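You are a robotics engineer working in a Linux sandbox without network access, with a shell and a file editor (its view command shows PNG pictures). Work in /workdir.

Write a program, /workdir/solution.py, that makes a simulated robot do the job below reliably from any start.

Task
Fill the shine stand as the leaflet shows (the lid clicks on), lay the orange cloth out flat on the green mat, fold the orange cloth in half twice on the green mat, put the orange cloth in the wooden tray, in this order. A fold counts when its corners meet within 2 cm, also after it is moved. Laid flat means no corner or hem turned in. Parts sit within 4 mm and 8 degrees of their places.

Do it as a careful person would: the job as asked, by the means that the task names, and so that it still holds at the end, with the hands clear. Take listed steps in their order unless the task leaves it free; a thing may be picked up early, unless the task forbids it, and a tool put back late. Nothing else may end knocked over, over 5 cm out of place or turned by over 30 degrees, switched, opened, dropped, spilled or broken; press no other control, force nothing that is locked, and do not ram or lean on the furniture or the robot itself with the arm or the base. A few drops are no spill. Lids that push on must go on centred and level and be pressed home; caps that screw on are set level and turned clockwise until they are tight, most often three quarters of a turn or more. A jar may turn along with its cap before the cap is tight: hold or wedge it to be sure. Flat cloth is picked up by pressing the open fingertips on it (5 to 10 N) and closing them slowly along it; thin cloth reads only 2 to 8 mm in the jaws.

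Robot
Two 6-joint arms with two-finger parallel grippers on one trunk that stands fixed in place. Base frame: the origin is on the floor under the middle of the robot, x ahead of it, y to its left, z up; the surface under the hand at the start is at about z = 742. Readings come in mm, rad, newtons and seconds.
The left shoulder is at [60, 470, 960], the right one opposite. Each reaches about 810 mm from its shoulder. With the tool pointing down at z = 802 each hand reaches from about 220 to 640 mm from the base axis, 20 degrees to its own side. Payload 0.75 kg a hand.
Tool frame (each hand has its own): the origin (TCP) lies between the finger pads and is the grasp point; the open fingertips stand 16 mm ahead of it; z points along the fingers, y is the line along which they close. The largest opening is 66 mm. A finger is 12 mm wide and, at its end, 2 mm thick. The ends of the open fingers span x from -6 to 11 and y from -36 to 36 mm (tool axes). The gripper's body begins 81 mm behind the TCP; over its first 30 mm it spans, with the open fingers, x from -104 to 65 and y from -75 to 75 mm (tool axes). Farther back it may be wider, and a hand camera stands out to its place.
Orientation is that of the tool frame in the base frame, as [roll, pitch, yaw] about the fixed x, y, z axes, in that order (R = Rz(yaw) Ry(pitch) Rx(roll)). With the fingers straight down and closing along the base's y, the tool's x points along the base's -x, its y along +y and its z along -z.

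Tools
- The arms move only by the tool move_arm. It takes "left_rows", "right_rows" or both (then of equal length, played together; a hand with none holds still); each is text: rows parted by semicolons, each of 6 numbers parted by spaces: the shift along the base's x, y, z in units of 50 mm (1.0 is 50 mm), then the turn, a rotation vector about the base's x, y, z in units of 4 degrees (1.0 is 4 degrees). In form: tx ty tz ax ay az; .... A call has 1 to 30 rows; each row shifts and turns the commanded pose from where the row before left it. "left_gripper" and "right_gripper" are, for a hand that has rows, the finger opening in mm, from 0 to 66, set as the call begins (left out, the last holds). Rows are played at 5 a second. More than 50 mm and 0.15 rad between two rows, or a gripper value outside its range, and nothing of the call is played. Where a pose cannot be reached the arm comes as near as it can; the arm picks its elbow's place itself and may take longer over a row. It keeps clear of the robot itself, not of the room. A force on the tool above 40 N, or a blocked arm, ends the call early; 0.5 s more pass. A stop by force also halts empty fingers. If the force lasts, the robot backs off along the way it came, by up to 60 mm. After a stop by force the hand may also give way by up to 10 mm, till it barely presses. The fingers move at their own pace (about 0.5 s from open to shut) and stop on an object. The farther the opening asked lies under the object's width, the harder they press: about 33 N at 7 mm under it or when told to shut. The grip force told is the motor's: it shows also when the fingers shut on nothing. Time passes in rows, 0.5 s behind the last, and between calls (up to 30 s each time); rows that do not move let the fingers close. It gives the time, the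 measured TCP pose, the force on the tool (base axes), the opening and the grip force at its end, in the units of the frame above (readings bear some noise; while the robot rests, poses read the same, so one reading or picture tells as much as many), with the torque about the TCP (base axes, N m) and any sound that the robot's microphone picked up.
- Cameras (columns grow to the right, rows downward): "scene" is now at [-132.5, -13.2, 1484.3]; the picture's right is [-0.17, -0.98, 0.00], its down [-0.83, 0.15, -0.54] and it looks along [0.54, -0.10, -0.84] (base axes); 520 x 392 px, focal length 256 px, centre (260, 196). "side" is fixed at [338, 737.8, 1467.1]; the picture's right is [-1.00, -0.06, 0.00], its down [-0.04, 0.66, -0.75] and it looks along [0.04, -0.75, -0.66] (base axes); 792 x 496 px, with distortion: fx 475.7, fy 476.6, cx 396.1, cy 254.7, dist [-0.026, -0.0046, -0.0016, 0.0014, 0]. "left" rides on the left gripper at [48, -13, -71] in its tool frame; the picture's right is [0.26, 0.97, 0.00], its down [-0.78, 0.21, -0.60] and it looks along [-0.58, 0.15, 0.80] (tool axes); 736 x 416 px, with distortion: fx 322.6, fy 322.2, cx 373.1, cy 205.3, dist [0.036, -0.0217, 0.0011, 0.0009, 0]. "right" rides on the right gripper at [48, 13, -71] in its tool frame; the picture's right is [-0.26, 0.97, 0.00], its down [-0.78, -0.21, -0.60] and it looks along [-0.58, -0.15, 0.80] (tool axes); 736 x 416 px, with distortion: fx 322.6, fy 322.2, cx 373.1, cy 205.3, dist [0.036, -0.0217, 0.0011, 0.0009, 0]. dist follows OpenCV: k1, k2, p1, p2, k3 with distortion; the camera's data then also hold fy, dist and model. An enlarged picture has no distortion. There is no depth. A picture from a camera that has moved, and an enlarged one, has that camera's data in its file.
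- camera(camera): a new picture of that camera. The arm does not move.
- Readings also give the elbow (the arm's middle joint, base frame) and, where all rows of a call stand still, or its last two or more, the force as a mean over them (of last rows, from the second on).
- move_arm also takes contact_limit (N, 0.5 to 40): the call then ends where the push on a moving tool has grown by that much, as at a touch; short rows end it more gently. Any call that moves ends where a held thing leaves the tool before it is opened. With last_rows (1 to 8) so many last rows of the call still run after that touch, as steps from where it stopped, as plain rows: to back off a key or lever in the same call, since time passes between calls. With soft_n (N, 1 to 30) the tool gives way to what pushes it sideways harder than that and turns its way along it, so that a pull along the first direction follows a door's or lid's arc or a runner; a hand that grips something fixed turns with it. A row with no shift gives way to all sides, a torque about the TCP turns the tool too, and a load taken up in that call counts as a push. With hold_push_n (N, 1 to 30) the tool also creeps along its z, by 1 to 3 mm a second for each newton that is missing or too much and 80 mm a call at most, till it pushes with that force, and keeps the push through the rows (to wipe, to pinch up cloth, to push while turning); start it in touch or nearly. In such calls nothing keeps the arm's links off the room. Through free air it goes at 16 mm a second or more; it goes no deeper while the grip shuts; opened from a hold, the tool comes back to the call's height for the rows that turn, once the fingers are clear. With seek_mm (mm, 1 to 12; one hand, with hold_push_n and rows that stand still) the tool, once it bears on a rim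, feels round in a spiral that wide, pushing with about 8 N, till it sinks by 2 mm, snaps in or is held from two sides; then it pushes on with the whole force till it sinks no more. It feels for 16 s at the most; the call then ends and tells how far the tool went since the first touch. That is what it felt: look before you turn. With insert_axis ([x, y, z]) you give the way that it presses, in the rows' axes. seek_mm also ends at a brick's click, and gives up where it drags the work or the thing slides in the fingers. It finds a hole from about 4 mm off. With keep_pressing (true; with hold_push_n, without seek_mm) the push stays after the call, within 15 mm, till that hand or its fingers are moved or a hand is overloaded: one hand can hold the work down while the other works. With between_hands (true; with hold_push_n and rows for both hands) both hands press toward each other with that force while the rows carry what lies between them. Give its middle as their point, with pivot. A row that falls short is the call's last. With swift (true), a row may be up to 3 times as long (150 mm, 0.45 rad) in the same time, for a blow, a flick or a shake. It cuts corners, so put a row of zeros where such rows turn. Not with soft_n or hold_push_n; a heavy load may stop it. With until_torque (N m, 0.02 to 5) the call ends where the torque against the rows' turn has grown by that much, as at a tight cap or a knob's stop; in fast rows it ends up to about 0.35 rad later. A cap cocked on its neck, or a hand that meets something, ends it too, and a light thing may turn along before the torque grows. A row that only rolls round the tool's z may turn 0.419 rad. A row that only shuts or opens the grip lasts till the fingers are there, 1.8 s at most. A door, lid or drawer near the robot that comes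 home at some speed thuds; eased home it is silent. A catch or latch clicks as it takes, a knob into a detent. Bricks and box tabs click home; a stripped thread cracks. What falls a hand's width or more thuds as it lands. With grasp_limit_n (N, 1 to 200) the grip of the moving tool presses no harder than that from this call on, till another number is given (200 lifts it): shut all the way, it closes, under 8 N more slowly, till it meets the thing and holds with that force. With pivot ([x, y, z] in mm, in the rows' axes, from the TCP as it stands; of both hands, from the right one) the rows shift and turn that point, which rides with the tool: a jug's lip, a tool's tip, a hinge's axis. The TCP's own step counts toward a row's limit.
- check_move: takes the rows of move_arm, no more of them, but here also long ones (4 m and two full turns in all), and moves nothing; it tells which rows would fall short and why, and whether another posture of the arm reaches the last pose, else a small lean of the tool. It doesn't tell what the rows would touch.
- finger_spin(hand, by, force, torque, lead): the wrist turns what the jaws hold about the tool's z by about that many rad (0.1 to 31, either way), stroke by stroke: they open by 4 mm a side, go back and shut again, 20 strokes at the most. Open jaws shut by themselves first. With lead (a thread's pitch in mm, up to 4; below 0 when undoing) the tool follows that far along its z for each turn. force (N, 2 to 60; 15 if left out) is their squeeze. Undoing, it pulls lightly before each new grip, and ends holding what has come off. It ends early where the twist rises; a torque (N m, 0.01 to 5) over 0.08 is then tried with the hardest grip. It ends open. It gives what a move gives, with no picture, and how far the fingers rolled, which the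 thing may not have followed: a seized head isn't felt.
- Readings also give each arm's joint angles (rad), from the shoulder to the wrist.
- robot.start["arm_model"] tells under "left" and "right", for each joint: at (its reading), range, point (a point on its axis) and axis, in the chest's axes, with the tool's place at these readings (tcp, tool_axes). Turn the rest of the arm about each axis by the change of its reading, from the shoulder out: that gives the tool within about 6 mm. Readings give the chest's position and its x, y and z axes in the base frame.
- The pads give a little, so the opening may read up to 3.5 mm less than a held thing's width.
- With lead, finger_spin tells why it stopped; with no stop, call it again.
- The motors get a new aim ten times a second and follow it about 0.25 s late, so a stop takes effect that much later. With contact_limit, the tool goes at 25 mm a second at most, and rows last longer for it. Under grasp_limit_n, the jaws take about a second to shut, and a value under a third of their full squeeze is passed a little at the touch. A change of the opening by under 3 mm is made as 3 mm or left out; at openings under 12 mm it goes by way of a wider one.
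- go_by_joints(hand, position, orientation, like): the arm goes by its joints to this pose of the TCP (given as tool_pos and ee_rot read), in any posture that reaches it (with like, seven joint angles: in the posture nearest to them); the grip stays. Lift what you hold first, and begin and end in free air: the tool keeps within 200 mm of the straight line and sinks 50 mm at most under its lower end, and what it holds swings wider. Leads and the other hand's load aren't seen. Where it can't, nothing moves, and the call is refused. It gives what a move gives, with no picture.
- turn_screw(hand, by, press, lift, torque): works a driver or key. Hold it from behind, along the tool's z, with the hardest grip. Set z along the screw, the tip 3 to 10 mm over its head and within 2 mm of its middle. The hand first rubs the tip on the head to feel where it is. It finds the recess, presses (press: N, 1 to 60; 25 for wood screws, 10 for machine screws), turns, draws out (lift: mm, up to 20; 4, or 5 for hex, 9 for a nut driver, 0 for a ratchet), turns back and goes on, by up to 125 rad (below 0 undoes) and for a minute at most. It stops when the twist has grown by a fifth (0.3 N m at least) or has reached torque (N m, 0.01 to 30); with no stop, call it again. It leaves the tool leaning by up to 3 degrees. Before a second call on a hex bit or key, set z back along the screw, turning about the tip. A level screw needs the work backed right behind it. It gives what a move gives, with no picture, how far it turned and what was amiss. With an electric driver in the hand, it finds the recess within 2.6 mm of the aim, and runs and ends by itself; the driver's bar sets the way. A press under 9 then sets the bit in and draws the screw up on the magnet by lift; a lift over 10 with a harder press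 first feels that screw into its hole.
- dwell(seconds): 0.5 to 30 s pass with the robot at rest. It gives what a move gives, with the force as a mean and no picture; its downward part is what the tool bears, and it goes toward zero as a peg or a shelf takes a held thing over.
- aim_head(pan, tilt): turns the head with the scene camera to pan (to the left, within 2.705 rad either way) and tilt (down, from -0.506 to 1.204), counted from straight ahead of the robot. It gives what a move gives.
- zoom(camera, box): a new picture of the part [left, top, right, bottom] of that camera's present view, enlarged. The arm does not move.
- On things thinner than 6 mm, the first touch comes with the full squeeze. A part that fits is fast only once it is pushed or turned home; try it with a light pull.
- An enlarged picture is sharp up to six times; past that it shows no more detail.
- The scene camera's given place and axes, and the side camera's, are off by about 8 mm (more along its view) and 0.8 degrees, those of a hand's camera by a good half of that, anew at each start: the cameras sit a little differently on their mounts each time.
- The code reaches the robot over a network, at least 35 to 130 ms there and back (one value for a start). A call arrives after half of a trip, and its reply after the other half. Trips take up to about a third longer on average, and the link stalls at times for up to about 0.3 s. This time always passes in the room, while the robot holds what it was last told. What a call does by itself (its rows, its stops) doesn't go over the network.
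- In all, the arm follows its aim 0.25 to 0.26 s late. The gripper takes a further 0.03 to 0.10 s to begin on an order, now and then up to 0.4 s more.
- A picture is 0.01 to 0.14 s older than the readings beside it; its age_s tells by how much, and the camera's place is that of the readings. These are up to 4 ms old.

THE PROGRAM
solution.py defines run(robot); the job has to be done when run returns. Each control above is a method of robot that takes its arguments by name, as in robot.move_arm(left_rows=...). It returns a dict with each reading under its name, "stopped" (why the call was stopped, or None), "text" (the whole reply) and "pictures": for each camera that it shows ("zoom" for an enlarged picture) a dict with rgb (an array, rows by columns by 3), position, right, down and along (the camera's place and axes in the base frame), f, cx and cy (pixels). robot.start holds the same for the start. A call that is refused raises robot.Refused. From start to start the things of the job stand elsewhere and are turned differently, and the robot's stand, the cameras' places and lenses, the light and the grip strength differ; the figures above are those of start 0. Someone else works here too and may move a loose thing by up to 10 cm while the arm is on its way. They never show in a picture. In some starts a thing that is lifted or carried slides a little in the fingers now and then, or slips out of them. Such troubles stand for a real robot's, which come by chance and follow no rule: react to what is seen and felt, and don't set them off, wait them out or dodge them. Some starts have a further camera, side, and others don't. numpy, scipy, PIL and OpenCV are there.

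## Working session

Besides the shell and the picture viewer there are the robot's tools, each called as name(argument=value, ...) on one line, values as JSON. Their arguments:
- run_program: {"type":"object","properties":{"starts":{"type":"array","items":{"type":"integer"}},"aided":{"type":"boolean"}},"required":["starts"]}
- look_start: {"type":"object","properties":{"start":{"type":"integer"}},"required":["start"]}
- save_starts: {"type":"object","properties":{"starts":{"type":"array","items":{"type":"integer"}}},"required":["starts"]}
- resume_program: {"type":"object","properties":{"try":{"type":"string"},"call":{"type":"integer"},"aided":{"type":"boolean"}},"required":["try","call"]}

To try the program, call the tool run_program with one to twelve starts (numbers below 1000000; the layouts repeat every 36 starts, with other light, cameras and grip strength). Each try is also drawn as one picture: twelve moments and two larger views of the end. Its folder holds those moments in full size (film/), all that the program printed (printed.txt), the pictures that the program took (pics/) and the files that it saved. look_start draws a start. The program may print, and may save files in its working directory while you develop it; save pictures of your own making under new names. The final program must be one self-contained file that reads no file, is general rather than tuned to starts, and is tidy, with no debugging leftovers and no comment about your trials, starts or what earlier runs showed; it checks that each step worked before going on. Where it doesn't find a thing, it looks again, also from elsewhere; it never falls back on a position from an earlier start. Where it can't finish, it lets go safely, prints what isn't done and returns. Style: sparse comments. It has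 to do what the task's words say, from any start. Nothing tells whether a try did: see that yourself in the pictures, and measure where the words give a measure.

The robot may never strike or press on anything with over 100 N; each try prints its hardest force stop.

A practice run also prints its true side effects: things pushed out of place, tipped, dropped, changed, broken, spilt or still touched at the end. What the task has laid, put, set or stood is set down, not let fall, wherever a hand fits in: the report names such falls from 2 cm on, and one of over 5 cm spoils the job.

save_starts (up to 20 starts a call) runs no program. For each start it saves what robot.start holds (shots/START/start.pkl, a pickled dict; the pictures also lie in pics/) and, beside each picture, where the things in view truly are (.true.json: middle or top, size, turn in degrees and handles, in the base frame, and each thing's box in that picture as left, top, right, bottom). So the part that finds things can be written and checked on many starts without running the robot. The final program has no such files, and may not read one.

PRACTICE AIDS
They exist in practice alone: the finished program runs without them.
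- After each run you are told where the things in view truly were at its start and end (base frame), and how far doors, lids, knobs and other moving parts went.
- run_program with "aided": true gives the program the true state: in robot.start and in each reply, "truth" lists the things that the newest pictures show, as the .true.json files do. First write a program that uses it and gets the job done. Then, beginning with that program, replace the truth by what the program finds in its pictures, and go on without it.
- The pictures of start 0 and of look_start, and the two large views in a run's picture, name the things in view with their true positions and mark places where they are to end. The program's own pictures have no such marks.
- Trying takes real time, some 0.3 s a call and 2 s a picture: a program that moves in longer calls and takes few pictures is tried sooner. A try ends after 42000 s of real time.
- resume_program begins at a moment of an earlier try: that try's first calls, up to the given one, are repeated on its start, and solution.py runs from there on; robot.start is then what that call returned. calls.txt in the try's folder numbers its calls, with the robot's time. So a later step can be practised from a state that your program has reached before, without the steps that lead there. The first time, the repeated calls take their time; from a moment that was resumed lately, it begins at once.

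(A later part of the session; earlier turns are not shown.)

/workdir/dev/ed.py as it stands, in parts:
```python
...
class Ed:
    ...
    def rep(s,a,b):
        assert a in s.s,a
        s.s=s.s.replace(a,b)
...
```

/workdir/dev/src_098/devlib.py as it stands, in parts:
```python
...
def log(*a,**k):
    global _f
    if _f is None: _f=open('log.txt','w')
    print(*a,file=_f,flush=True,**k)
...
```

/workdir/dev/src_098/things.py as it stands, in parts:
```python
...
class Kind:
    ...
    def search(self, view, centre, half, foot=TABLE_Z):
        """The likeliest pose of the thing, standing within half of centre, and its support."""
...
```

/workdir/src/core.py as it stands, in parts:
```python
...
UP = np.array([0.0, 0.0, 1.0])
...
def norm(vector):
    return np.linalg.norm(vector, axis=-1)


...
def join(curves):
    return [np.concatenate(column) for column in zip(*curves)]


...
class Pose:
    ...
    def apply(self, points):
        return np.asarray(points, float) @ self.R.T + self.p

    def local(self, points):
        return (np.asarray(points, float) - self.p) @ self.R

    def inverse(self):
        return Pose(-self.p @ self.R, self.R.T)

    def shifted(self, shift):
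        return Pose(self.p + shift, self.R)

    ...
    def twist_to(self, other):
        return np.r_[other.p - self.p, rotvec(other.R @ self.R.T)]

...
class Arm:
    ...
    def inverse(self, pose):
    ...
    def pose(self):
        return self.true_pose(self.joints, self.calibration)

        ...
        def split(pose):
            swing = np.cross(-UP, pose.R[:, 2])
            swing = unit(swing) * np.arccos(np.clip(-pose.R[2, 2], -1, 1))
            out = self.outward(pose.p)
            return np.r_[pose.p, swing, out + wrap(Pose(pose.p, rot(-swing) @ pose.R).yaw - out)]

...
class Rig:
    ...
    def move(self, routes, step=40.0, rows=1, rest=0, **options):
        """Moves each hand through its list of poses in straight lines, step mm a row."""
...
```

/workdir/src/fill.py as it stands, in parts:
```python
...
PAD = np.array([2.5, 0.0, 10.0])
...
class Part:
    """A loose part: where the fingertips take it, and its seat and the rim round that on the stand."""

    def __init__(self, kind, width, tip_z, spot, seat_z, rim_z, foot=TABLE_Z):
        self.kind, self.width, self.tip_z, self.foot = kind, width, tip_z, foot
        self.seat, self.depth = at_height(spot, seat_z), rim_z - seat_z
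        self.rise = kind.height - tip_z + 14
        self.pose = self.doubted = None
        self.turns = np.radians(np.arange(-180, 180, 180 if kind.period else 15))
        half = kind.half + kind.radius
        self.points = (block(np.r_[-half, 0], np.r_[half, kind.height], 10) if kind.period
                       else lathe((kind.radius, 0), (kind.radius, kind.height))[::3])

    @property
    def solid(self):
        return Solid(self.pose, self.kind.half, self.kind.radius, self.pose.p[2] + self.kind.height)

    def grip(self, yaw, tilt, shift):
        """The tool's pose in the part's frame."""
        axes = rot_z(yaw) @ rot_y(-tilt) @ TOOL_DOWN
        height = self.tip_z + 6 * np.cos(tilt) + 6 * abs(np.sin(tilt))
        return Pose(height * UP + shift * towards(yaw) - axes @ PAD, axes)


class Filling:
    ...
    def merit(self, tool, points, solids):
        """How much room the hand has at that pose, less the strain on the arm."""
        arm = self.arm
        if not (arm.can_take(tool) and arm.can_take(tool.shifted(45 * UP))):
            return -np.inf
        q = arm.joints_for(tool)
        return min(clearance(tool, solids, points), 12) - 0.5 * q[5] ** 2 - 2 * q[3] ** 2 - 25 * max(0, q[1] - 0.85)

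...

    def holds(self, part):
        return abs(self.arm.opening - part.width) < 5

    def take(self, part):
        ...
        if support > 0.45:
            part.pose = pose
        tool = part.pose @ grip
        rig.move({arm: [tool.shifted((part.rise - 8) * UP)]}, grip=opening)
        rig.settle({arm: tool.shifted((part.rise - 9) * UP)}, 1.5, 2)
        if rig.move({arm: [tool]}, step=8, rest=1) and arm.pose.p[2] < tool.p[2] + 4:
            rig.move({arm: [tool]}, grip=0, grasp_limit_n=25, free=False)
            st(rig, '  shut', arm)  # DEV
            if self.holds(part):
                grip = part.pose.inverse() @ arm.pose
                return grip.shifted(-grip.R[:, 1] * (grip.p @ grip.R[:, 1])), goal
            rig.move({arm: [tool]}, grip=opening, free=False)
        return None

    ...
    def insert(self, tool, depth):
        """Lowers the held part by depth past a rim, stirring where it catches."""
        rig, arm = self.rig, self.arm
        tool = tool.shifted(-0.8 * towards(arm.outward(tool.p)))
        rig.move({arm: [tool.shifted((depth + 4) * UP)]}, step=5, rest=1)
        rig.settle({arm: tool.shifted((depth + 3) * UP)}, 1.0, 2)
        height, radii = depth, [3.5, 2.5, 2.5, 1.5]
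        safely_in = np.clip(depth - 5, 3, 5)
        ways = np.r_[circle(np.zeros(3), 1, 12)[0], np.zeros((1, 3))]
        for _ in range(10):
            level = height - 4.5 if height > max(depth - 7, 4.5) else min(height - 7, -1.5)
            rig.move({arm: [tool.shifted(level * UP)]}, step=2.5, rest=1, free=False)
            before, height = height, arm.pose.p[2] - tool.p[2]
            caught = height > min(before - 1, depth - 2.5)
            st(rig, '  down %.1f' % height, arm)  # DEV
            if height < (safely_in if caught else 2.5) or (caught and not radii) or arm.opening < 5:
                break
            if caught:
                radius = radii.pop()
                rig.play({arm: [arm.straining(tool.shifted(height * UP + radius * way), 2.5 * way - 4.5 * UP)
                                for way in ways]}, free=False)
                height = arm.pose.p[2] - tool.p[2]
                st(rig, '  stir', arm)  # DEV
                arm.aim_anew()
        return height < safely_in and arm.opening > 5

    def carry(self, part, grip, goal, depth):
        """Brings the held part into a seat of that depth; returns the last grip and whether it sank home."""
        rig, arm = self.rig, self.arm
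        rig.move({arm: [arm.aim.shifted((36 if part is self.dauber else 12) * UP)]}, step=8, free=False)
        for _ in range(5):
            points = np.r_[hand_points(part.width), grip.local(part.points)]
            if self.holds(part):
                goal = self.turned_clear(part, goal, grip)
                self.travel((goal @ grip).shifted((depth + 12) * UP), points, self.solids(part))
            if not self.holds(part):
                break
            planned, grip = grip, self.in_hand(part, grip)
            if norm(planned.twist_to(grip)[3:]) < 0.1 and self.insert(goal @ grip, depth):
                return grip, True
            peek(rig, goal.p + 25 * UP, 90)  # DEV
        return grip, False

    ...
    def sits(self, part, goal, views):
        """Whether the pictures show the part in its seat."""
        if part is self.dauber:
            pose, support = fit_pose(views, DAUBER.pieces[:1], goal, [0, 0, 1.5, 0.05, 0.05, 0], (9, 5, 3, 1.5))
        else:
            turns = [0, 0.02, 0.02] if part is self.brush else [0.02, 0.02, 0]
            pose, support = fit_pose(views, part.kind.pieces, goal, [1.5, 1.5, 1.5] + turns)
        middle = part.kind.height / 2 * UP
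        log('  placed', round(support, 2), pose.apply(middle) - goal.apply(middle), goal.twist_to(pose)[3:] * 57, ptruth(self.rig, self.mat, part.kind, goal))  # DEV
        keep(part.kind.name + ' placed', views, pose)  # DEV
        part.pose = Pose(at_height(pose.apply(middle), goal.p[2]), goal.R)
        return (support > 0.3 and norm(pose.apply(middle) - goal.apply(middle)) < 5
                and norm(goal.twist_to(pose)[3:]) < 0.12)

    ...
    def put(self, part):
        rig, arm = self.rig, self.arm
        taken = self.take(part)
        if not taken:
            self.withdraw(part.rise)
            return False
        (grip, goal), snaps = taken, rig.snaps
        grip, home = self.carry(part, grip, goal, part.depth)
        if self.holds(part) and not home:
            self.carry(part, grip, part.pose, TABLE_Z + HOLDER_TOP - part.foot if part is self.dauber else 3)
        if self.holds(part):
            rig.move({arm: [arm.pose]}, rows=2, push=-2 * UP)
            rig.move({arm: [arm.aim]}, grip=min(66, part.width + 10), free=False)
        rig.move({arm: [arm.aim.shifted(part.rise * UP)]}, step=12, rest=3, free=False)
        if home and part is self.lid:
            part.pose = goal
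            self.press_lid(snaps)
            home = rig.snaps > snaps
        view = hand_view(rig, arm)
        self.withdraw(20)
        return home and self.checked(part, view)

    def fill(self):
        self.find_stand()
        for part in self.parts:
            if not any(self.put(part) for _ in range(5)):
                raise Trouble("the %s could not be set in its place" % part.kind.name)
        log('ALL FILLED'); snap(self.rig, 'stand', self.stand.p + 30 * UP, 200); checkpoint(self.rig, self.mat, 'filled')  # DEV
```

```bash
cd /workdir; cat > tmp/e.py <<'E'
from ed import Ed
with Ed('src/fill.py') as e:
    e.rep('''        safely_in = np.clip(depth - 5, 3, 5)
''','')
    e.rep("if height < (safely_in if caught else 2.5) or (caught and not radii) or arm.opening < 5:",
          "if height < 2.5 + caught or (caught and not radii) or not self.holding:")
    e.rep("return height < safely_in and arm.opening > 5","return height < 3.5 and self.holding")
    e.rep('''    def holds(self, part):
        return abs(self.arm.opening - part.width) < 5
''','''    @property
    def holding(self):
        return self.arm.opening > 5
''')
    e.rep('''            if self.holds(part):
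                grip = part.pose.inverse() @ arm.pose''','''            if abs(arm.opening - part.width) < 5:
                grip = part.pose.inverse() @ arm.pose''')
    e.rep('''        arm = self.arm
        middle = arm.pose.apply(grip.local(''','''        arm = self.arm
        if arm.opening < part.width - 5:
            # It has slid down and hangs by its narrow top.
            grip = grip.shifted((part.kind.height - 8 - grip.apply(PAD)[2]) * UP)
        middle = arm.pose.apply(grip.local(''')
    e.rep('''            if self.holds(part):
                goal = self.turned_clear''','''            if self.holding:
                goal = self.turned_clear''')
    e.rep('''            if not self.holds(part):
                break''','''            if not self.holding:
                break''')
    e.rep('''        if self.holds(part) and not home:''','''        if self.holding and not home:''')
    e.rep('''        if self.holds(part):
            rig.move({arm: [arm.pose]}''','''        if self.holding:
            rig.move({arm: [arm.pose]}''')
    e.rep("and norm(goal.twist_to(pose)[3:]) < 0.12)","and norm(goal.twist_to(pose)[3:]) < 0.07)")
E
PYTHONPATH=dev python3 tmp/e.py; grep -n "holds\|holding" src/*.py; cat dev/full.py; cat dev/full_cloth.py; cat src/pair.py; python3 - <<'E'
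import sys,glob,re,numpy as np
# whole twist incl. yaw for good placements since run 080
v=[]
for f in sorted(glob.glob('runs/*/log.txt')):
    if int(f[5:8])<80: continue
    for l in open(f):
        if l.startswith('  placed'):
            m=re.findall(r'\[([^\]]*)\]',l); v.append(np.linalg.norm([float(x) for x in m[1].split()]))
print(np.sort(v)[-12:].round(1))
E
```

```text
src/cloth.py:102:    holding = [arm for arm in rig.arms if HOLDING < arm.opening < 13]
src/cloth.py:103:    if holding:
src/cloth.py:104:        room = min(arm.aim.apply(hand_points(40))[:, 2].min() for arm in holding) - MAT_Z
src/cloth.py:105:        rig.move({arm: [arm.eased(arm.aim.shifted(min(26 - room, 0) * UP))] for arm in holding}, step=15)
src/cloth.py:106:        rig.move({arm: [arm.aim] for arm in holding}, grip=40)
src/clothvis.py:182:    """Finds a corner anew that lies below the cloth which the hand holds."""
src/fill.py:188:    def holding(self):
src/fill.py:261:            if height < 2.5 + caught or (caught and not radii) or not self.holding:
src/fill.py:270:        return height < 3.5 and self.holding
src/fill.py:278:            if self.holding:
src/fill.py:281:            if not self.holding:
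src/fill.py:335:        if self.holding and not home:
src/fill.py:337:        if self.holding:
import sys; sys.path.insert(0,'/workdir/src')
import main
V={}
def run(robot):
    main.P.update(V.get(main.start_no(),{})); main.run(robot)
import sys; sys.path.insert(0,'/workdir/src')
from cloth import *
V={}
def run(robot):
    P.update(V.get(start_no(),{}))
    try:
        rig,mat=begin(robot); virtual_stand(mat); rig.obstacles=VS; f=Folding(rig,mat); f.fold(); f.put_away(); log('DONE')
    except Trouble as e: log('TROUBLE',e); let_go(rig)
    away(rig)
from core import *
from clear import *

# ---------------------------------------------------------------- two hands on one hem

TILTS, ROLLS = np.radians(np.arange(-78, 79, 2.0)), np.radians(np.arange(-78, 79, 2.0))


def lean_costs(arm, tip, frame, side, tilt, roll):
    """For each tilt along the hem, the cost of the best lean across it with which the arm reaches tip."""
    tilts, rolls = np.meshgrid(TILTS, ROLLS, indexing="ij")
    back = np.stack([np.cos(tilts) * np.sin(rolls), np.sin(tilts), np.cos(tilts) * np.cos(rolls)], -1) @ frame.R.T
    excess = arm.overreach(tip + (HAND + FINGERTIP[2]) * back, -back)
    level = 400 if tip[2] < MAT_Z + 8 else 1
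    weights = (1, level) if side % 2 else (level, 1)
    cost = weights[0] * (tilts - tilt) ** 2 + weights[1] * (rolls - roll) ** 2 + 10 * excess
    return cost.min(1), ROLLS[cost.argmin(1)]


def finger_pose(frame, tip, side, tilt, roll):
    """The tool with its fingertips at tip and its bracket turned by side right angles from the frame's x."""
    axes = frame.R @ rot_y(roll) @ rot([-tilt, 0, 0]) @ rot_z(side * np.pi / 2) @ TOOL_DOWN
    return Pose(tip - axes @ FINGERTIP + 6 * abs(axes[2, 0]) * UP, axes)


def hand_at(arm, frame, spot, side, roll=0.0, tilt=0.0):
    tip = frame.apply(spot)
    costs, rolls = lean_costs(arm, tip, frame, side, tilt, roll)
    return finger_pose(frame, tip, side, TILTS[costs.argmin()], rolls[costs.argmin()])


def hands_at(arms, frame, spots, roll=0.0, sides=(1, -1), tilts=(0, 0)):
    """Poses for the hands on the frame's +y and -y side, leaning no more than reach and room ask."""
    tips = frame.apply(spots)
    height = tips[:, 2].min() - MAT_Z
    (first, rolls_a), (second, rolls_b) = (lean_costs(arm, tip, frame, side, tilt, roll)
                                           for arm, tip, side, tilt in zip(arms, tips, sides, tilts))
    a, b = np.meshgrid(TILTS, TILTS, indexing="ij")
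    room = norm(tips[0] - tips[1]) * np.cos((a + b) / 2) + np.where(a > b, 90, 220) * (a - b) - 146
    room -= 45 * (sides[0] == sides[1])
    grazing = np.maximum(np.maximum(a, -b) - 0.55 - height / 150, 0)
    i, j = np.unravel_index((first[:, None] + second + 0.02 * np.maximum(-room, 0) + 50 * grazing).argmin(), a.shape)
    return {arms[0]: finger_pose(frame, tips[0], sides[0], TILTS[i], rolls_a[i]),
            arms[1]: finger_pose(frame, tips[1], sides[1], TILTS[j], rolls_b[j])}
[2.2 2.2 2.2 2.3 2.3 2.4 2.4 2.5 2.6 2.6 3.  4.9]
```

```bash
cd /workdir; sed -i 's/if height < 2.5 + caught or/if height < (3.5 if caught else 2.5) or/' src/fill.py; cat > tmp/res.py <<'E'
import glob,re,sys,numpy as np
a=int(sys.argv[1])
for f in sorted(glob.glob('runs/*/log.txt')):
    if int(f[5:8])<a: continue
    s=int(f.split('start')[1].split('/')[0]); o=[];last=''
    for l in open(f):
        if l.startswith('RESULT') and 'flat' not in l:
            m=re.search(r'RESULT (\w+) xy (\d+) 3d (\d+)',l); o.append('%s %s'%(m[1],m[3]))
            if m[1]=='f1': f1=l.split('3d')[1].split(' ',2)[2].strip().replace(' ','')
            if m[1]=='f2': f2=l.split()[-1]
        if l.startswith(('SAY','TROUBLE')): o.append('!')
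    if o and any(x.startswith('f2') for x in o): print(f[5:8],s,'L%d'%(s%36),' '.join(o),f1,f2)
E
python3 tmp/res.py 94
```

```text
094 225 L9 f1 11 f2 16 face 16 stow 12 [[4,-9,2],[3,-10,2]] [[0,-6,13],[-10,-2,1],[0,-6,1],[-8,1,10]]
094 254 L2 f1 9 f2 18 face 13 stow 14 [[5,-5,2],[3,-7,1]] [[-2,-2,18],[-8,-1,1],[1,-1,2],[-8,6,13]]
094 267 L15 f1 10 f2 23 face 22 stow 12 [[8,-4,2],[6,-7,2]] [[3,-4,23],[-2,-4,1],[4,-3,2],[-7,0,18]]
094 268 L16 f1 8 f2 18 face 16 stow 16 [[7,-3,2],[5,-4,1]] [[-4,-5,18],[-2,-3,1],[3,-2,2],[-6,9,12]]
094 288 L0 f1 10 f2 18 face 18 stow 13 [[5,-6,2],[-2,-10,0]] [[-2,-4,16],[-10,4,1],[-3,-4,1],[-8,5,11]]
094 330 L6 f1 10 f2 22 face 20 stow 16 [[6,-6,2],[6,-7,2]] [[-6,-9,15],[-6,-5,1],[3,-5,1],[-15,3,10]]
094 361 L1 f1 6 f2 14 face 14 stow 14 [[5,-2,2],[0,-6,1]] [[-4,-3,12],[-6,2,1],[-1,-4,1],[-6,7,8]]
094 363 L3 f1 9 f2 22 face 23 stow 33 [[8,-2,2],[-2,-8,0]] [[5,-3,4],[2,1,1],[0,-3,1],[4,17,9]]
094 368 L8 f1 9 ! ! ! f1 13 f2 37 face 37 stow 32 [[3,-12,2],[8,-5,0]] [[-12,-11,11],[-7,-4,1],[-1,-3,1],[-36,-12,9]]
094 371 L11 f1 11 f2 16 face 15 stow 14 [[6,-7,2],[3,-10,1]] [[-1,-4,13],[-8,-1,1],[-2,-6,1],[-8,7,9]]
094 401 L5 f1 9 f2 15 face 14 stow 14 [[8,-3,2],[-3,-7,0]] [[-1,-3,9],[-2,6,1],[0,-3,1],[-5,9,8]]
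094 407 L11 f1 10 f2 17 face 15 stow 15 [[5,-5,2],[2,-9,1]] [[-2,-3,14],[-12,-2,1],[-3,-5,2],[-9,8,9]]
095 152 L8 f1 9 f2 20 face 18 stow 12 [[5,-5,2],[3,-7,1]] [[2,-5,16],[-11,-3,1],[-4,-6,2],[-12,-2,13]]
095 260 L8 f1 9 f2 15 face 16 stow 22 [[4,-4,2],[-2,-8,0]] [[6,-1,8],[-6,4,1],[-1,-3,1],[0,6,7]]
095 264 L12 f1 8 f2 13 face 13 stow 14 [[7,-3,2],[-2,-7,0]] [[-1,-2,11],[-8,3,1],[-4,-4,1],[-5,7,8]]
095 296 L8 f1 8 f2 16 face 15 stow 12 [[5,-5,2],[-1,-6,0]] [[-4,1,12],[-7,1,1],[-5,-6,1],[-9,8,8]]
095 300 L12 ! f1 10 f2 17 face 18 stow 18 [[8,-5,2],[-9,-2,0]] [[-3,2,13],[-5,6,1],[-4,-4,1],[-4,12,8]]
095 332 L8 f1 10 f2 13 face 14 stow 12 [[4,-7,2],[-2,-9,0]] [[-5,-2,12],[-10,3,1],[-3,-3,1],[-7,7,8]]
095 336 L12 f1 8 f2 13 face 11 stow 13 [[4,-5,2],[0,-7,2]] [[-5,-5,11],[-9,1,1],[-4,-5,1],[-7,5,8]]
095 372 L12 f1 9 f2 24 face 22 stow 13 [[7,-4,2],[-1,-8,0]] [[-6,-4,11],[-1,5,1],[2,-4,1],[-13,10,13]]
095 41 L5 f1 9 f2 16 face 17 stow 15 [[6,-5,2],[-2,-7,0]] [[-7,-1,13],[-5,6,1],[0,-2,1],[-9,9,9]]
095 43 L7 f1 11 f2 16 face 16 stow 16 [[8,-7,2],[4,-9,1]] [[-6,-7,13],[-12,-3,1],[-4,-7,2],[-10,6,9]]
095 44 L8 f1 10 f2 13 face 14 stow 13 [[5,-3,2],[-6,-7,0]] [[-3,0,10],[-6,7,1],[-3,-4,1],[-4,8,7]]
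095 48 L12 f1 10 f2 15 face 14 stow 14 [[0,-8,2],[3,-9,1]] [[-2,-2,11],[-13,-3,1],[-4,-9,2],[-16,-3,10]]
096 0 L0 f1 12 f2 16 pat 16 face 17 stow 13 [[4,-9,2],[-7,-9,3]] [[1,5,10],[-7,9,1],[0,-2,1],[-12,7,7]]
096 1 L1 f1 8 f2 17 pat 12 face 12 stow 17 [[4,-6,2],[-1,-6,1]] [[-5,-3,17],[-7,2,1],[-2,-3,1],[-5,8,9]]
096 10 L10 f1 8 f2 15 pat 13 face 13 stow 13 [[4,-6,2],[0,-7,1]] [[-1,-3,13],[-7,4,1],[0,-2,1],[-9,6,9]]
096 11 L11 f1 9 f2 15 pat 12 face 13 stow 12 [[6,-3,2],[-2,-8,0]] [[-4,-3,13],[-6,5,1],[-1,-3,1],[-5,6,10]]
096 14 L14 f1 9 f2 17 pat 13 face 14 stow 12 [[1,-6,2],[-3,-8,0]] [[3,0,12],[-9,3,1],[-2,-3,1],[-5,5,9]]
096 15 L15 f1 10 f2 20 pat 15 face 15 stow 16 [[4,-7,2],[5,-8,1]] [[1,-4,18],[-9,-6,1],[-1,-6,1],[-9,5,12]]
096 17 L17 f1 9 f2 19 pat 16 face 15 stow 15 [[3,-7,2],[3,-8,1]] [[-3,-3,17],[-10,-4,1],[-2,-3,1],[-12,6,13]]
096 2 L2 f1 10 f2 19 pat 15 face 15 stow 14 [[5,-8,2],[4,-9,1]] [[3,-1,15],[-9,-4,1],[0,-3,1],[-12,4,14]]
096 3 L3 ! ! ! ! ! ! ! f1 11 f2 20 pat 15 face 16 stow 14 [[-4,-9,-2],[4,-8,0]] [[6,1,15],[-6,-2,1],[1,-1,1],[-9,2,18]]
096 4 L4 f1 7 f2 13 pat 12 face 12 stow 11 [[3,-5,2],[2,-6,2]] [[-4,-4,12],[-10,-4,1],[-6,-9,2],[-11,-1,10]]
096 6 L6 f1 13 f2 14 pat 12 face 12 stow 11 [[0,-10,1],[6,-10,1]] [[-6,-7,11],[-12,-4,1],[-3,-7,1],[-13,-1,8]]
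096 9 L9 f1 10 f2 21 pat 13 face 13 stow 10 [[6,-7,2],[4,-7,1]] [[3,0,17],[-10,-3,1],[-1,-3,1],[-11,1,15]]
100 104 L32 f1 12 f2 15 pat 14 face 15 stow 11 [[7,-8,2],[0,-9,1]] [[-5,-2,12],[-11,1,1],[-4,-4,2],[-12,6,9]]
100 12 L12 f1 9 f2 14 pat 13 face 13 stow 14 [[6,-5,2],[-3,-6,0]] [[0,-2,11],[-6,2,1],[-2,-4,1],[-7,7,8]]
100 120 L12 f1 10 f2 15 pat 16 face 15 stow 16 [[5,-7,2],[4,-9,1]] [[1,-6,10],[-11,-3,1],[-3,-7,2],[-6,7,7]]
100 140 L32 f1 8 f2 14 pat 17 ! face 17 stow 20 [[7,-2,2],[-4,-3,0]] [[-2,1,8],[1,9,1],[0,-2,1],[-3,10,8]]
100 192 L12 f1 10 f2 16 pat 15 face 14 stow 17 [[1,-6,2],[-3,-9,0]] [[-1,-5,11],[-10,4,1],[-1,-3,2],[-13,-2,8]]
100 212 L32 ! ! ! f1 23 f2 18 pat 18 face 23 stow 18 [[22,1,-1],[-9,-10,14]] [[-7,-9,4],[-16,5,1],[-11,-11,1],[-8,6,7]]
100 32 L32 f1 9 f2 18 pat 18 ! face 35 stow 18 [[5,-5,2],[-4,-8,0]] [[-6,0,11],[-5,9,1],[-1,-3,1],[-17,2,8]]
100 68 L32 f1 9 f2 17 pat 17 face 14 stow 16 [[3,-6,3],[-4,-8,0]] [[-4,3,8],[-5,9,1],[-3,-4,1],[-16,1,10]]
100 84 L12 f1 10 f2 15 pat 12 face 13 stow 13 [[5,-7,2],[4,-7,1]] [[-2,-7,11],[-11,-2,1],[-4,-7,2],[-13,-3,9]]
101 248 L32 f1 16 f2 19 pat 21 face 20 stow 18 [[8,-5,2],[-16,-3,0]] [[2,9,7],[-4,14,1],[-5,-5,1],[-6,1,15]]
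101 284 L32 f1 9 f2 17 pat 27 face 13 stow 17 [[5,-4,5],[-1,-5,2]] [[-6,-8,11],[-5,1,1],[-3,-5,2],[-13,5,11]]
101 320 L32 f1 9 f2 15 pat 13 face 13 stow 12 [[8,-3,2],[-2,-8,0]] [[-3,2,11],[-14,2,1],[-9,-5,1],[-7,7,9]]
101 356 L32 f1 10 f2 21 pat 24 face 22 stow 26 [[8,-4,3],[0,-7,1]] [[-9,-4,6],[-4,16,1],[-1,6,1],[-11,3,4]]
101 392 L32 f1 9 f2 11 pat 11 face 11 stow 13 [[6,-5,2],[-1,-7,2]] [[-8,-3,7],[-12,-1,1],[-6,-7,2],[-12,2,5]]
101 428 L32 f1 8 f2 13 pat 12 face 11 stow 12 [[4,-6,2],[-2,-7,1]] [[-6,-5,12],[-13,-2,1],[-7,-7,2],[-13,2,9]]
101 480 L12 f1 10 f2 16 pat 13 face 13 stow 14 [[5,-7,2],[3,-9,1]] [[-2,0,15],[-9,-4,1],[-3,-6,2],[-7,5,10]]
101 516 L12 f1 7 f2 13 pat 14 face 15 stow 14 [[5,-3,2],[-1,-7,1]] [[3,-2,10],[-6,3,1],[-1,-4,1],[-9,2,10]]
101 552 L12 f1 10 f2 12 pat 11 face 12 stow 12 [[7,-6,2],[-3,-6,0]] [[-4,0,11],[-7,5,1],[-4,-4,1],[-8,5,8]]
101 588 L12 ! ! f1 10 f2 18 pat 13 face 13 stow 14 [[3,-9,3],[7,-3,0]] [[0,-1,18],[-6,-7,2],[-2,-4,3],[-8,5,13]]
101 624 L12 f1 9 f2 11 pat 11 face 11 stow 11 [[7,-3,2],[-6,-4,0]] [[-5,-1,9],[-5,5,1],[-2,-3,1],[-6,5,7]]
102 452 L20 f1 13 f2 17 pat 15 face 15 stow 9 [[3,-9,2],[6,-10,1]] [[0,-5,13],[-12,-5,1],[-2,-9,1],[-15,-4,9]]
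102 457 L25 f1 10 f2 13 pat 13 face 13 stow 14 [[7,-5,2],[-2,-5,1]] [[0,1,11],[-8,1,1],[-2,-3,2],[-6,7,8]]
102 464 L32 ! ! f1 9 f2 17 pat 11 face 13 stow 10 [[6,-5,2],[4,-6,1]] [[0,-1,15],[-9,-4,1],[-3,-4,1],[-7,4,12]]
102 476 L8 f1 9 f2 11 pat 12 face 12 stow 14 [[8,-2,3],[-4,-6,0]] [[-3,0,8],[-5,7,1],[-3,-3,1],[-5,7,6]]
102 488 L20 f1 10 f2 19 pat 14 face 14 stow 13 [[6,-7,2],[1,-7,1]] [[-5,-2,19],[-10,-4,1],[-2,-4,1],[-11,6,13]]
102 493 L25 f1 15 f2 18 pat 20 face 20 stow 24 [[-8,-3,4],[-15,-2,-1]] [[-1,4,13],[3,16,1],[-1,-2,1],[-5,4,8]]
102 500 L32 f1 11 f2 16 pat 11 face 12 stow 14 [[2,-8,2],[-3,-10,0]] [[-5,-2,13],[-14,3,1],[-6,-5,1],[-13,2,6]]
102 512 L8 f1 9 f2 15 pat 12 face 12 stow 14 [[6,-6,2],[2,-5,2]] [[0,-5,13],[-6,2,1],[-2,-5,1],[-11,0,11]]
102 536 L32 f1 10 f2 17 pat 16 face 18 stow 18 [[5,-2,3],[-6,-7,0]] [[3,-1,11],[-4,11,1],[-1,-3,1],[-8,3,12]]
102 660 L12 f1 9 f2 12 pat 12 face 11 stow 15 [[4,-5,2],[-3,-8,0]] [[-5,-7,6],[-7,4,1],[-2,-3,2],[-12,-3,5]]
102 732 L12 f1 8 f2 17 pat 16 face 15 stow 15 [[2,-6,2],[-2,-7,0]] [[-1,-7,12],[-8,5,1],[-3,-2,2],[-5,1,8]]
```

```bash
cd /workdir; cp dev/full.py solution.py; cat src/clothvis.py
```

```text
from core import *
from calib import *
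from clear import *

# ---------------------------------------------------------------- seeing the cloth

CLOTH_WIDTH, CLOTH_LENGTH = 290.0, 350.0


def unclipped(rgb):
    """The picture with its red made up from how yellow it is, where that has run into the top of the range."""
    red, green, blue = np.moveaxis(rgb + 8.0, -1, 0)
    likely = np.maximum(0.88 * green * (green / blue) ** 0.8 - red, 0)
    return np.dstack([rgb[..., 0] + likely * np.clip((blur(rgb[..., 0], 0.8) - 240) / 8, 0, 1), rgb[..., 1:]])


def chroma(rgb):
    logs = np.log(blur(unclipped(rgb), 0.8) + 8)
    return logs[..., :2] - logs[..., 1:]


def cloth_mask(view, mat):
    """Orange on the mat, and where it goes on past the mat's edge."""
    pixels = np.stack(np.meshgrid(*map(np.arange, view.size)), -1)
    beyond = np.abs(mat.local(view.on_level(pixels, MAT_Z))[..., :2]).max(-1) - MAT_HALF
    tint = chroma(view.rgb)
    red, light = tint[..., 0], blur(unclipped(view.rgb)[..., 0], 0.8)
    sure = cv2.erode(largest_blob((beyond < -4) & (red > 0.2) & (tint[..., 1] > 0.25)), disc(3)) > 0
    if sure.sum() < 200:
        return None
    cloth, bright = np.median(red[sure]), np.median(light[sure])
    rim = (beyond > 4) & (beyond < 14) & (light > 0.4 * bright)
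    wood = np.percentile(red[rim], 40) if rim.any() else 0.4 * cloth
    green = (beyond < -4) & (red < -0.2)
    dull = np.median(light[green]) if green.any() else 0.3 * bright
    on_mat = (beyond < -1.5) & (red > 0.08) & ((light > (bright + dull) / 2) | (red > 0.6 * cloth))
    off_mat = (beyond < 90) & (red > 0.3 * wood + 0.7 * cloth) & (light > 0.75 * bright)
    mask = cv2.morphologyEx((on_mat | off_mat).astype(np.uint8), cv2.MORPH_OPEN, disc(1))
    labels = cv2.connectedComponents(mask)[1]
    return ndimage.binary_fill_holes(labels == np.bincount(labels[sure & (mask > 0)]).argmax())


def even_outline(view, mask, z):
    """The mask's outline at height z, anticlockwise, a point to the millimetre."""
    points = view.on_level(ndimage.gaussian_filter1d(outline(mask), 0.8, axis=0, mode="wrap"), z)
    if cv2.contourArea(points[:, :2].astype(np.float32), True) < 0:
        points = points[::-1]
    points = np.r_[points, points[:1]]
    run = np.r_[0, np.cumsum(norm(np.diff(points, axis=0)))]
    return np.stack([np.interp(np.arange(0, run[-1]), run, column) for column in points.T], -1)


class Corner:
    """A corner of an outline, from straight lines fitted to either side of it."""

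    def __init__(self, edge, index, span=32):
        self.index = index
        lines, self.kink = [], 0.0
        for side in (-1, 1):
            points = edge[(index + side * np.arange(5, 55)) % len(edge), :2]
            self.kink = max(self.kink, np.ptp(points @ np.linalg.svd(points - points.mean(0))[2][1]))
            points = edge[(index + side * np.arange(6, span)) % len(edge), :2]
            direction = np.linalg.svd(points - points.mean(0))[2][0]
            lines.append((points.mean(0), direction * np.sign(direction @ (points[-1] - points[0]))))
        (a, u), (b, v) = lines
        self.angle = np.arccos(np.clip(u @ v, -1, 1))
        self.inward = heading(u + v)
        meet = a + u * np.linalg.lstsq(np.c_[u, -v], b - a, rcond=None)[0][0]
        self.p = at_height(meet if norm(meet - edge[index, :2]) < 7 else edge[index], MAT_Z)
        self.bluntness = norm(meet - edge[index, :2])


class ClothShape:
    def __init__(self, view, mask, z=MAT_Z + 2):
        self.view, self.mask = view, mask
        self.edge = edge = even_outline(view, mask, z)
        flat = edge[:, :2].astype(np.float32)
        self.area = cv2.contourArea(flat)
        moments = cv2.moments(flat)
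        self.centre = np.array([moments["m10"] / moments["m00"], moments["m01"] / moments["m00"], MAT_Z])
        before, after = unit(edge - np.roll(edge, 16, 0)), unit(np.roll(edge, -16, 0) - edge)
        turn = np.arctan2(np.cross(before, after)[:, 2], (before * after).sum(1))
        sharp = (turn == ndimage.maximum_filter1d(turn, 31, mode="wrap")) & (turn > 0.8)
        self.corners = [Corner(edge, index) for index in np.flatnonzero(sharp)]

    def box(self):
        """The smallest box round the cloth: its pose, turned least from the base's axes, and its sides."""
        centre, size, angle = cv2.minAreaRect(self.edge[:, :2].astype(np.float32))
        yaw = wrap(np.radians(angle), np.pi / 2)
        swapped = abs(np.sin(np.radians(angle) - yaw)) > 0.5
        return Pose(at_height(centre, MAT_Z), rot_z(yaw)), np.array(size[::-1] if swapped else size)

    def corner_toward(self, frame, way):
        return Corner(self.edge, (frame.local(self.edge)[:, :2] @ way).argmax())

    def extremes(self):
        """The outermost corners: near left, near right, far right, far left."""
        return [self.corner_toward(self.box()[0], way) for way in ((-1, 1), (-1, -1), (1, -1), (1, 1))]

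    def edge_at(self, frame, x):
        """The outline's point at x on the frame's +y side."""
        local = frame.local(self.edge)
        y = (local[:, 1] - 9 * np.maximum(np.abs(local[:, 0] - x) - 5, 0)).max()
        return at_height(frame.apply([x, y, 0]), MAT_Z)

    def sides(self):
        """The lengths of the near, right, far and left side."""
        points = np.array([corner.p for corner in self.extremes()])
        return norm(points - np.roll(points, -1, 0))

    def slant(self):
        """The cloth is cut a little askew: 1 if its diagonal from near right to far left is the longer one, else -1."""
        a, b, c, d = (corner.p for corner in self.extremes())
        return 1 if norm(b - d) > norm(a - c) + 4 else -1

    def creases(self, margin):
        """The area of the dark lines that tucks and edges make more than margin inside the outline."""
        scale, light = self.view.scale(self.centre), blur(unclipped(self.view.rgb)[..., 0], 0.7)
        dark = light < 0.7 * cv2.morphologyEx(light, cv2.MORPH_CLOSE, disc(4 * scale))
        return cv2.erode(self.mask.astype(np.uint8), disc(margin * scale))[dark].sum() / scale ** 2

    def measures(self, long, short, leeway):
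        """Whether it is about a rectangle of that size."""
        size = np.sort(self.box()[1])
        return np.abs(size - [short, long]).max() < leeway and self.area > 0.8 * size.prod()

    def is_doubled(self):
        return self.measures(CLOTH_WIDTH + 25, CLOTH_LENGTH / 2 + 13, 28)

    def is_flat(self, leeway):
        log('is_flat', I(self.sides()), I([c.kink for c in self.extremes()]), I([c.angle * 57.3 for c in self.extremes()]), int(self.creases(4)), round(self.area / 290 / 350, 3))  # DEV
        return (self.area > 0.97 * CLOTH_WIDTH * CLOTH_LENGTH and self.creases(4) < 15
                and (self.sides() > [CLOTH_WIDTH - 10 - leeway, CLOTH_LENGTH - 11 - leeway] * 2).all()
                and all(corner.kink < 6.5 + leeway and 1.2 < corner.angle < 1.85 + leeway / 16
                        for corner in self.extremes()))

    def is_folded_once(self):
        log('is_folded', I(self.sides()), int(self.creases(4)))  # DEV
        return self.creases(14) < 17 and np.abs(self.sides() - [CLOTH_WIDTH + 6, CLOTH_LENGTH / 2 + 3] * 2).max() < 19

    def is_folded_twice(self):
        return self.measures(CLOTH_LENGTH / 2 + 10, CLOTH_WIDTH / 2 + 18, 24)

    def still_in(self, view, mat):
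        """Whether a new picture, in which the arms may hide much, has the outline in the same place."""
        outward = np.cross(unit(np.roll(self.edge, -6, 0) - np.roll(self.edge, 6, 0)), UP)
        points = np.array([self.edge - 4 * outward, self.edge + 4 * outward])
        points = points[:, np.abs(mat.local(points[1])[:, :2]).max(1) < MAT_HALF - 3]
        red = sample(chroma(view.rgb), view.project(points))[..., 0] * [[1], [-1]]
        log('still', (red > 0.25).sum(), (red < -0.25).sum())  # DEV
        return (red < -0.25).sum() < 25 + 0.05 * (red > 0.25).sum()


def outlooks(rig, point, radius):
    """Views of a place from the head, and then from the right hand if that is idle."""
    arm = rig.right
    for view in (rig.head_view(point, radius + more) for more in (0, 160)):
        hide_arm(view, arm)
        yield view
    if norm(arm.aim.p - arm.home.p) < 40:
        view = look_from_hand(rig, arm, point, distance=380)
        rig.park(arm)
        yield view


def see_cloth(rig, mat, point=None, radius=330, height=2):
    for view in outlooks(rig, mat.p - [25, 0, 0] if point is None else point, radius):
        mask = cloth_mask(view, mat)
        if mask is not None:
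            return ClothShape(view, mask, MAT_Z + height)
    raise Trouble("the cloth was not found on the mat")


def far_corner(edge, frame, side):
    """An outline's far corner on that side of the frame; midway between those of two layers where both show."""
    local = frame.local(edge)[:, :2] * [1, side]
    near = norm(local - local[local.sum(1).argmax()]) < 24
    return at_height(edge[near][(local[near] @ [[2, 1], [1, 2]]).argmax(0)].mean(0), MAT_Z)


def corner_under_hand(rig, arm, mat, expected):
    """Finds a corner anew that lies below the cloth which the hand holds."""
    view = hand_view(rig, arm)
    cv2.imwrite('v_low%s.png' % arm.side[0], view.rgb[..., ::-1])  # DEV
    mask = cloth_mask(view, mat)
    if mask is None:
        return expected
    # The gripper's rim mirrors the cloth in a thin streak.
    edge = even_outline(view, cv2.morphologyEx(mask.astype(np.uint8), cv2.MORPH_OPEN, disc(3)), MAT_Z + 3)
    below = arm.pose.local(edge)[:, 1] * np.sign(arm.pose.R[2, 1]) < -12
    edge = edge[below & (norm(edge - expected.p) < 55)]
    found = far_corner(edge, expected, 1 if arm is rig.left else -1) if len(edge) else expected.p
    return Pose(found, expected.R) if norm(found - expected.p) < 20 else expected


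def see_cloth_in_tray(rig, tray, earlier):
    """Finds the cloth against the wood by the tint that it had in an earlier picture."""
    view = rig.head_view(tray.p, 260)
    like = (chroma(view.rgb) > 0.72 * np.median(chroma(earlier.view.rgb)[earlier.mask], 0)).all(2)
    mask = largest_blob(cv2.morphologyEx(like.astype(np.uint8), cv2.MORPH_OPEN, disc(3)))
    if mask.sum() < 500:
        return None
    return ClothShape(view, cv2.fillConvexPoly(mask, cv2.convexHull(np.int32(outline(mask))), 1) > 0, MAT_Z + 8)
```

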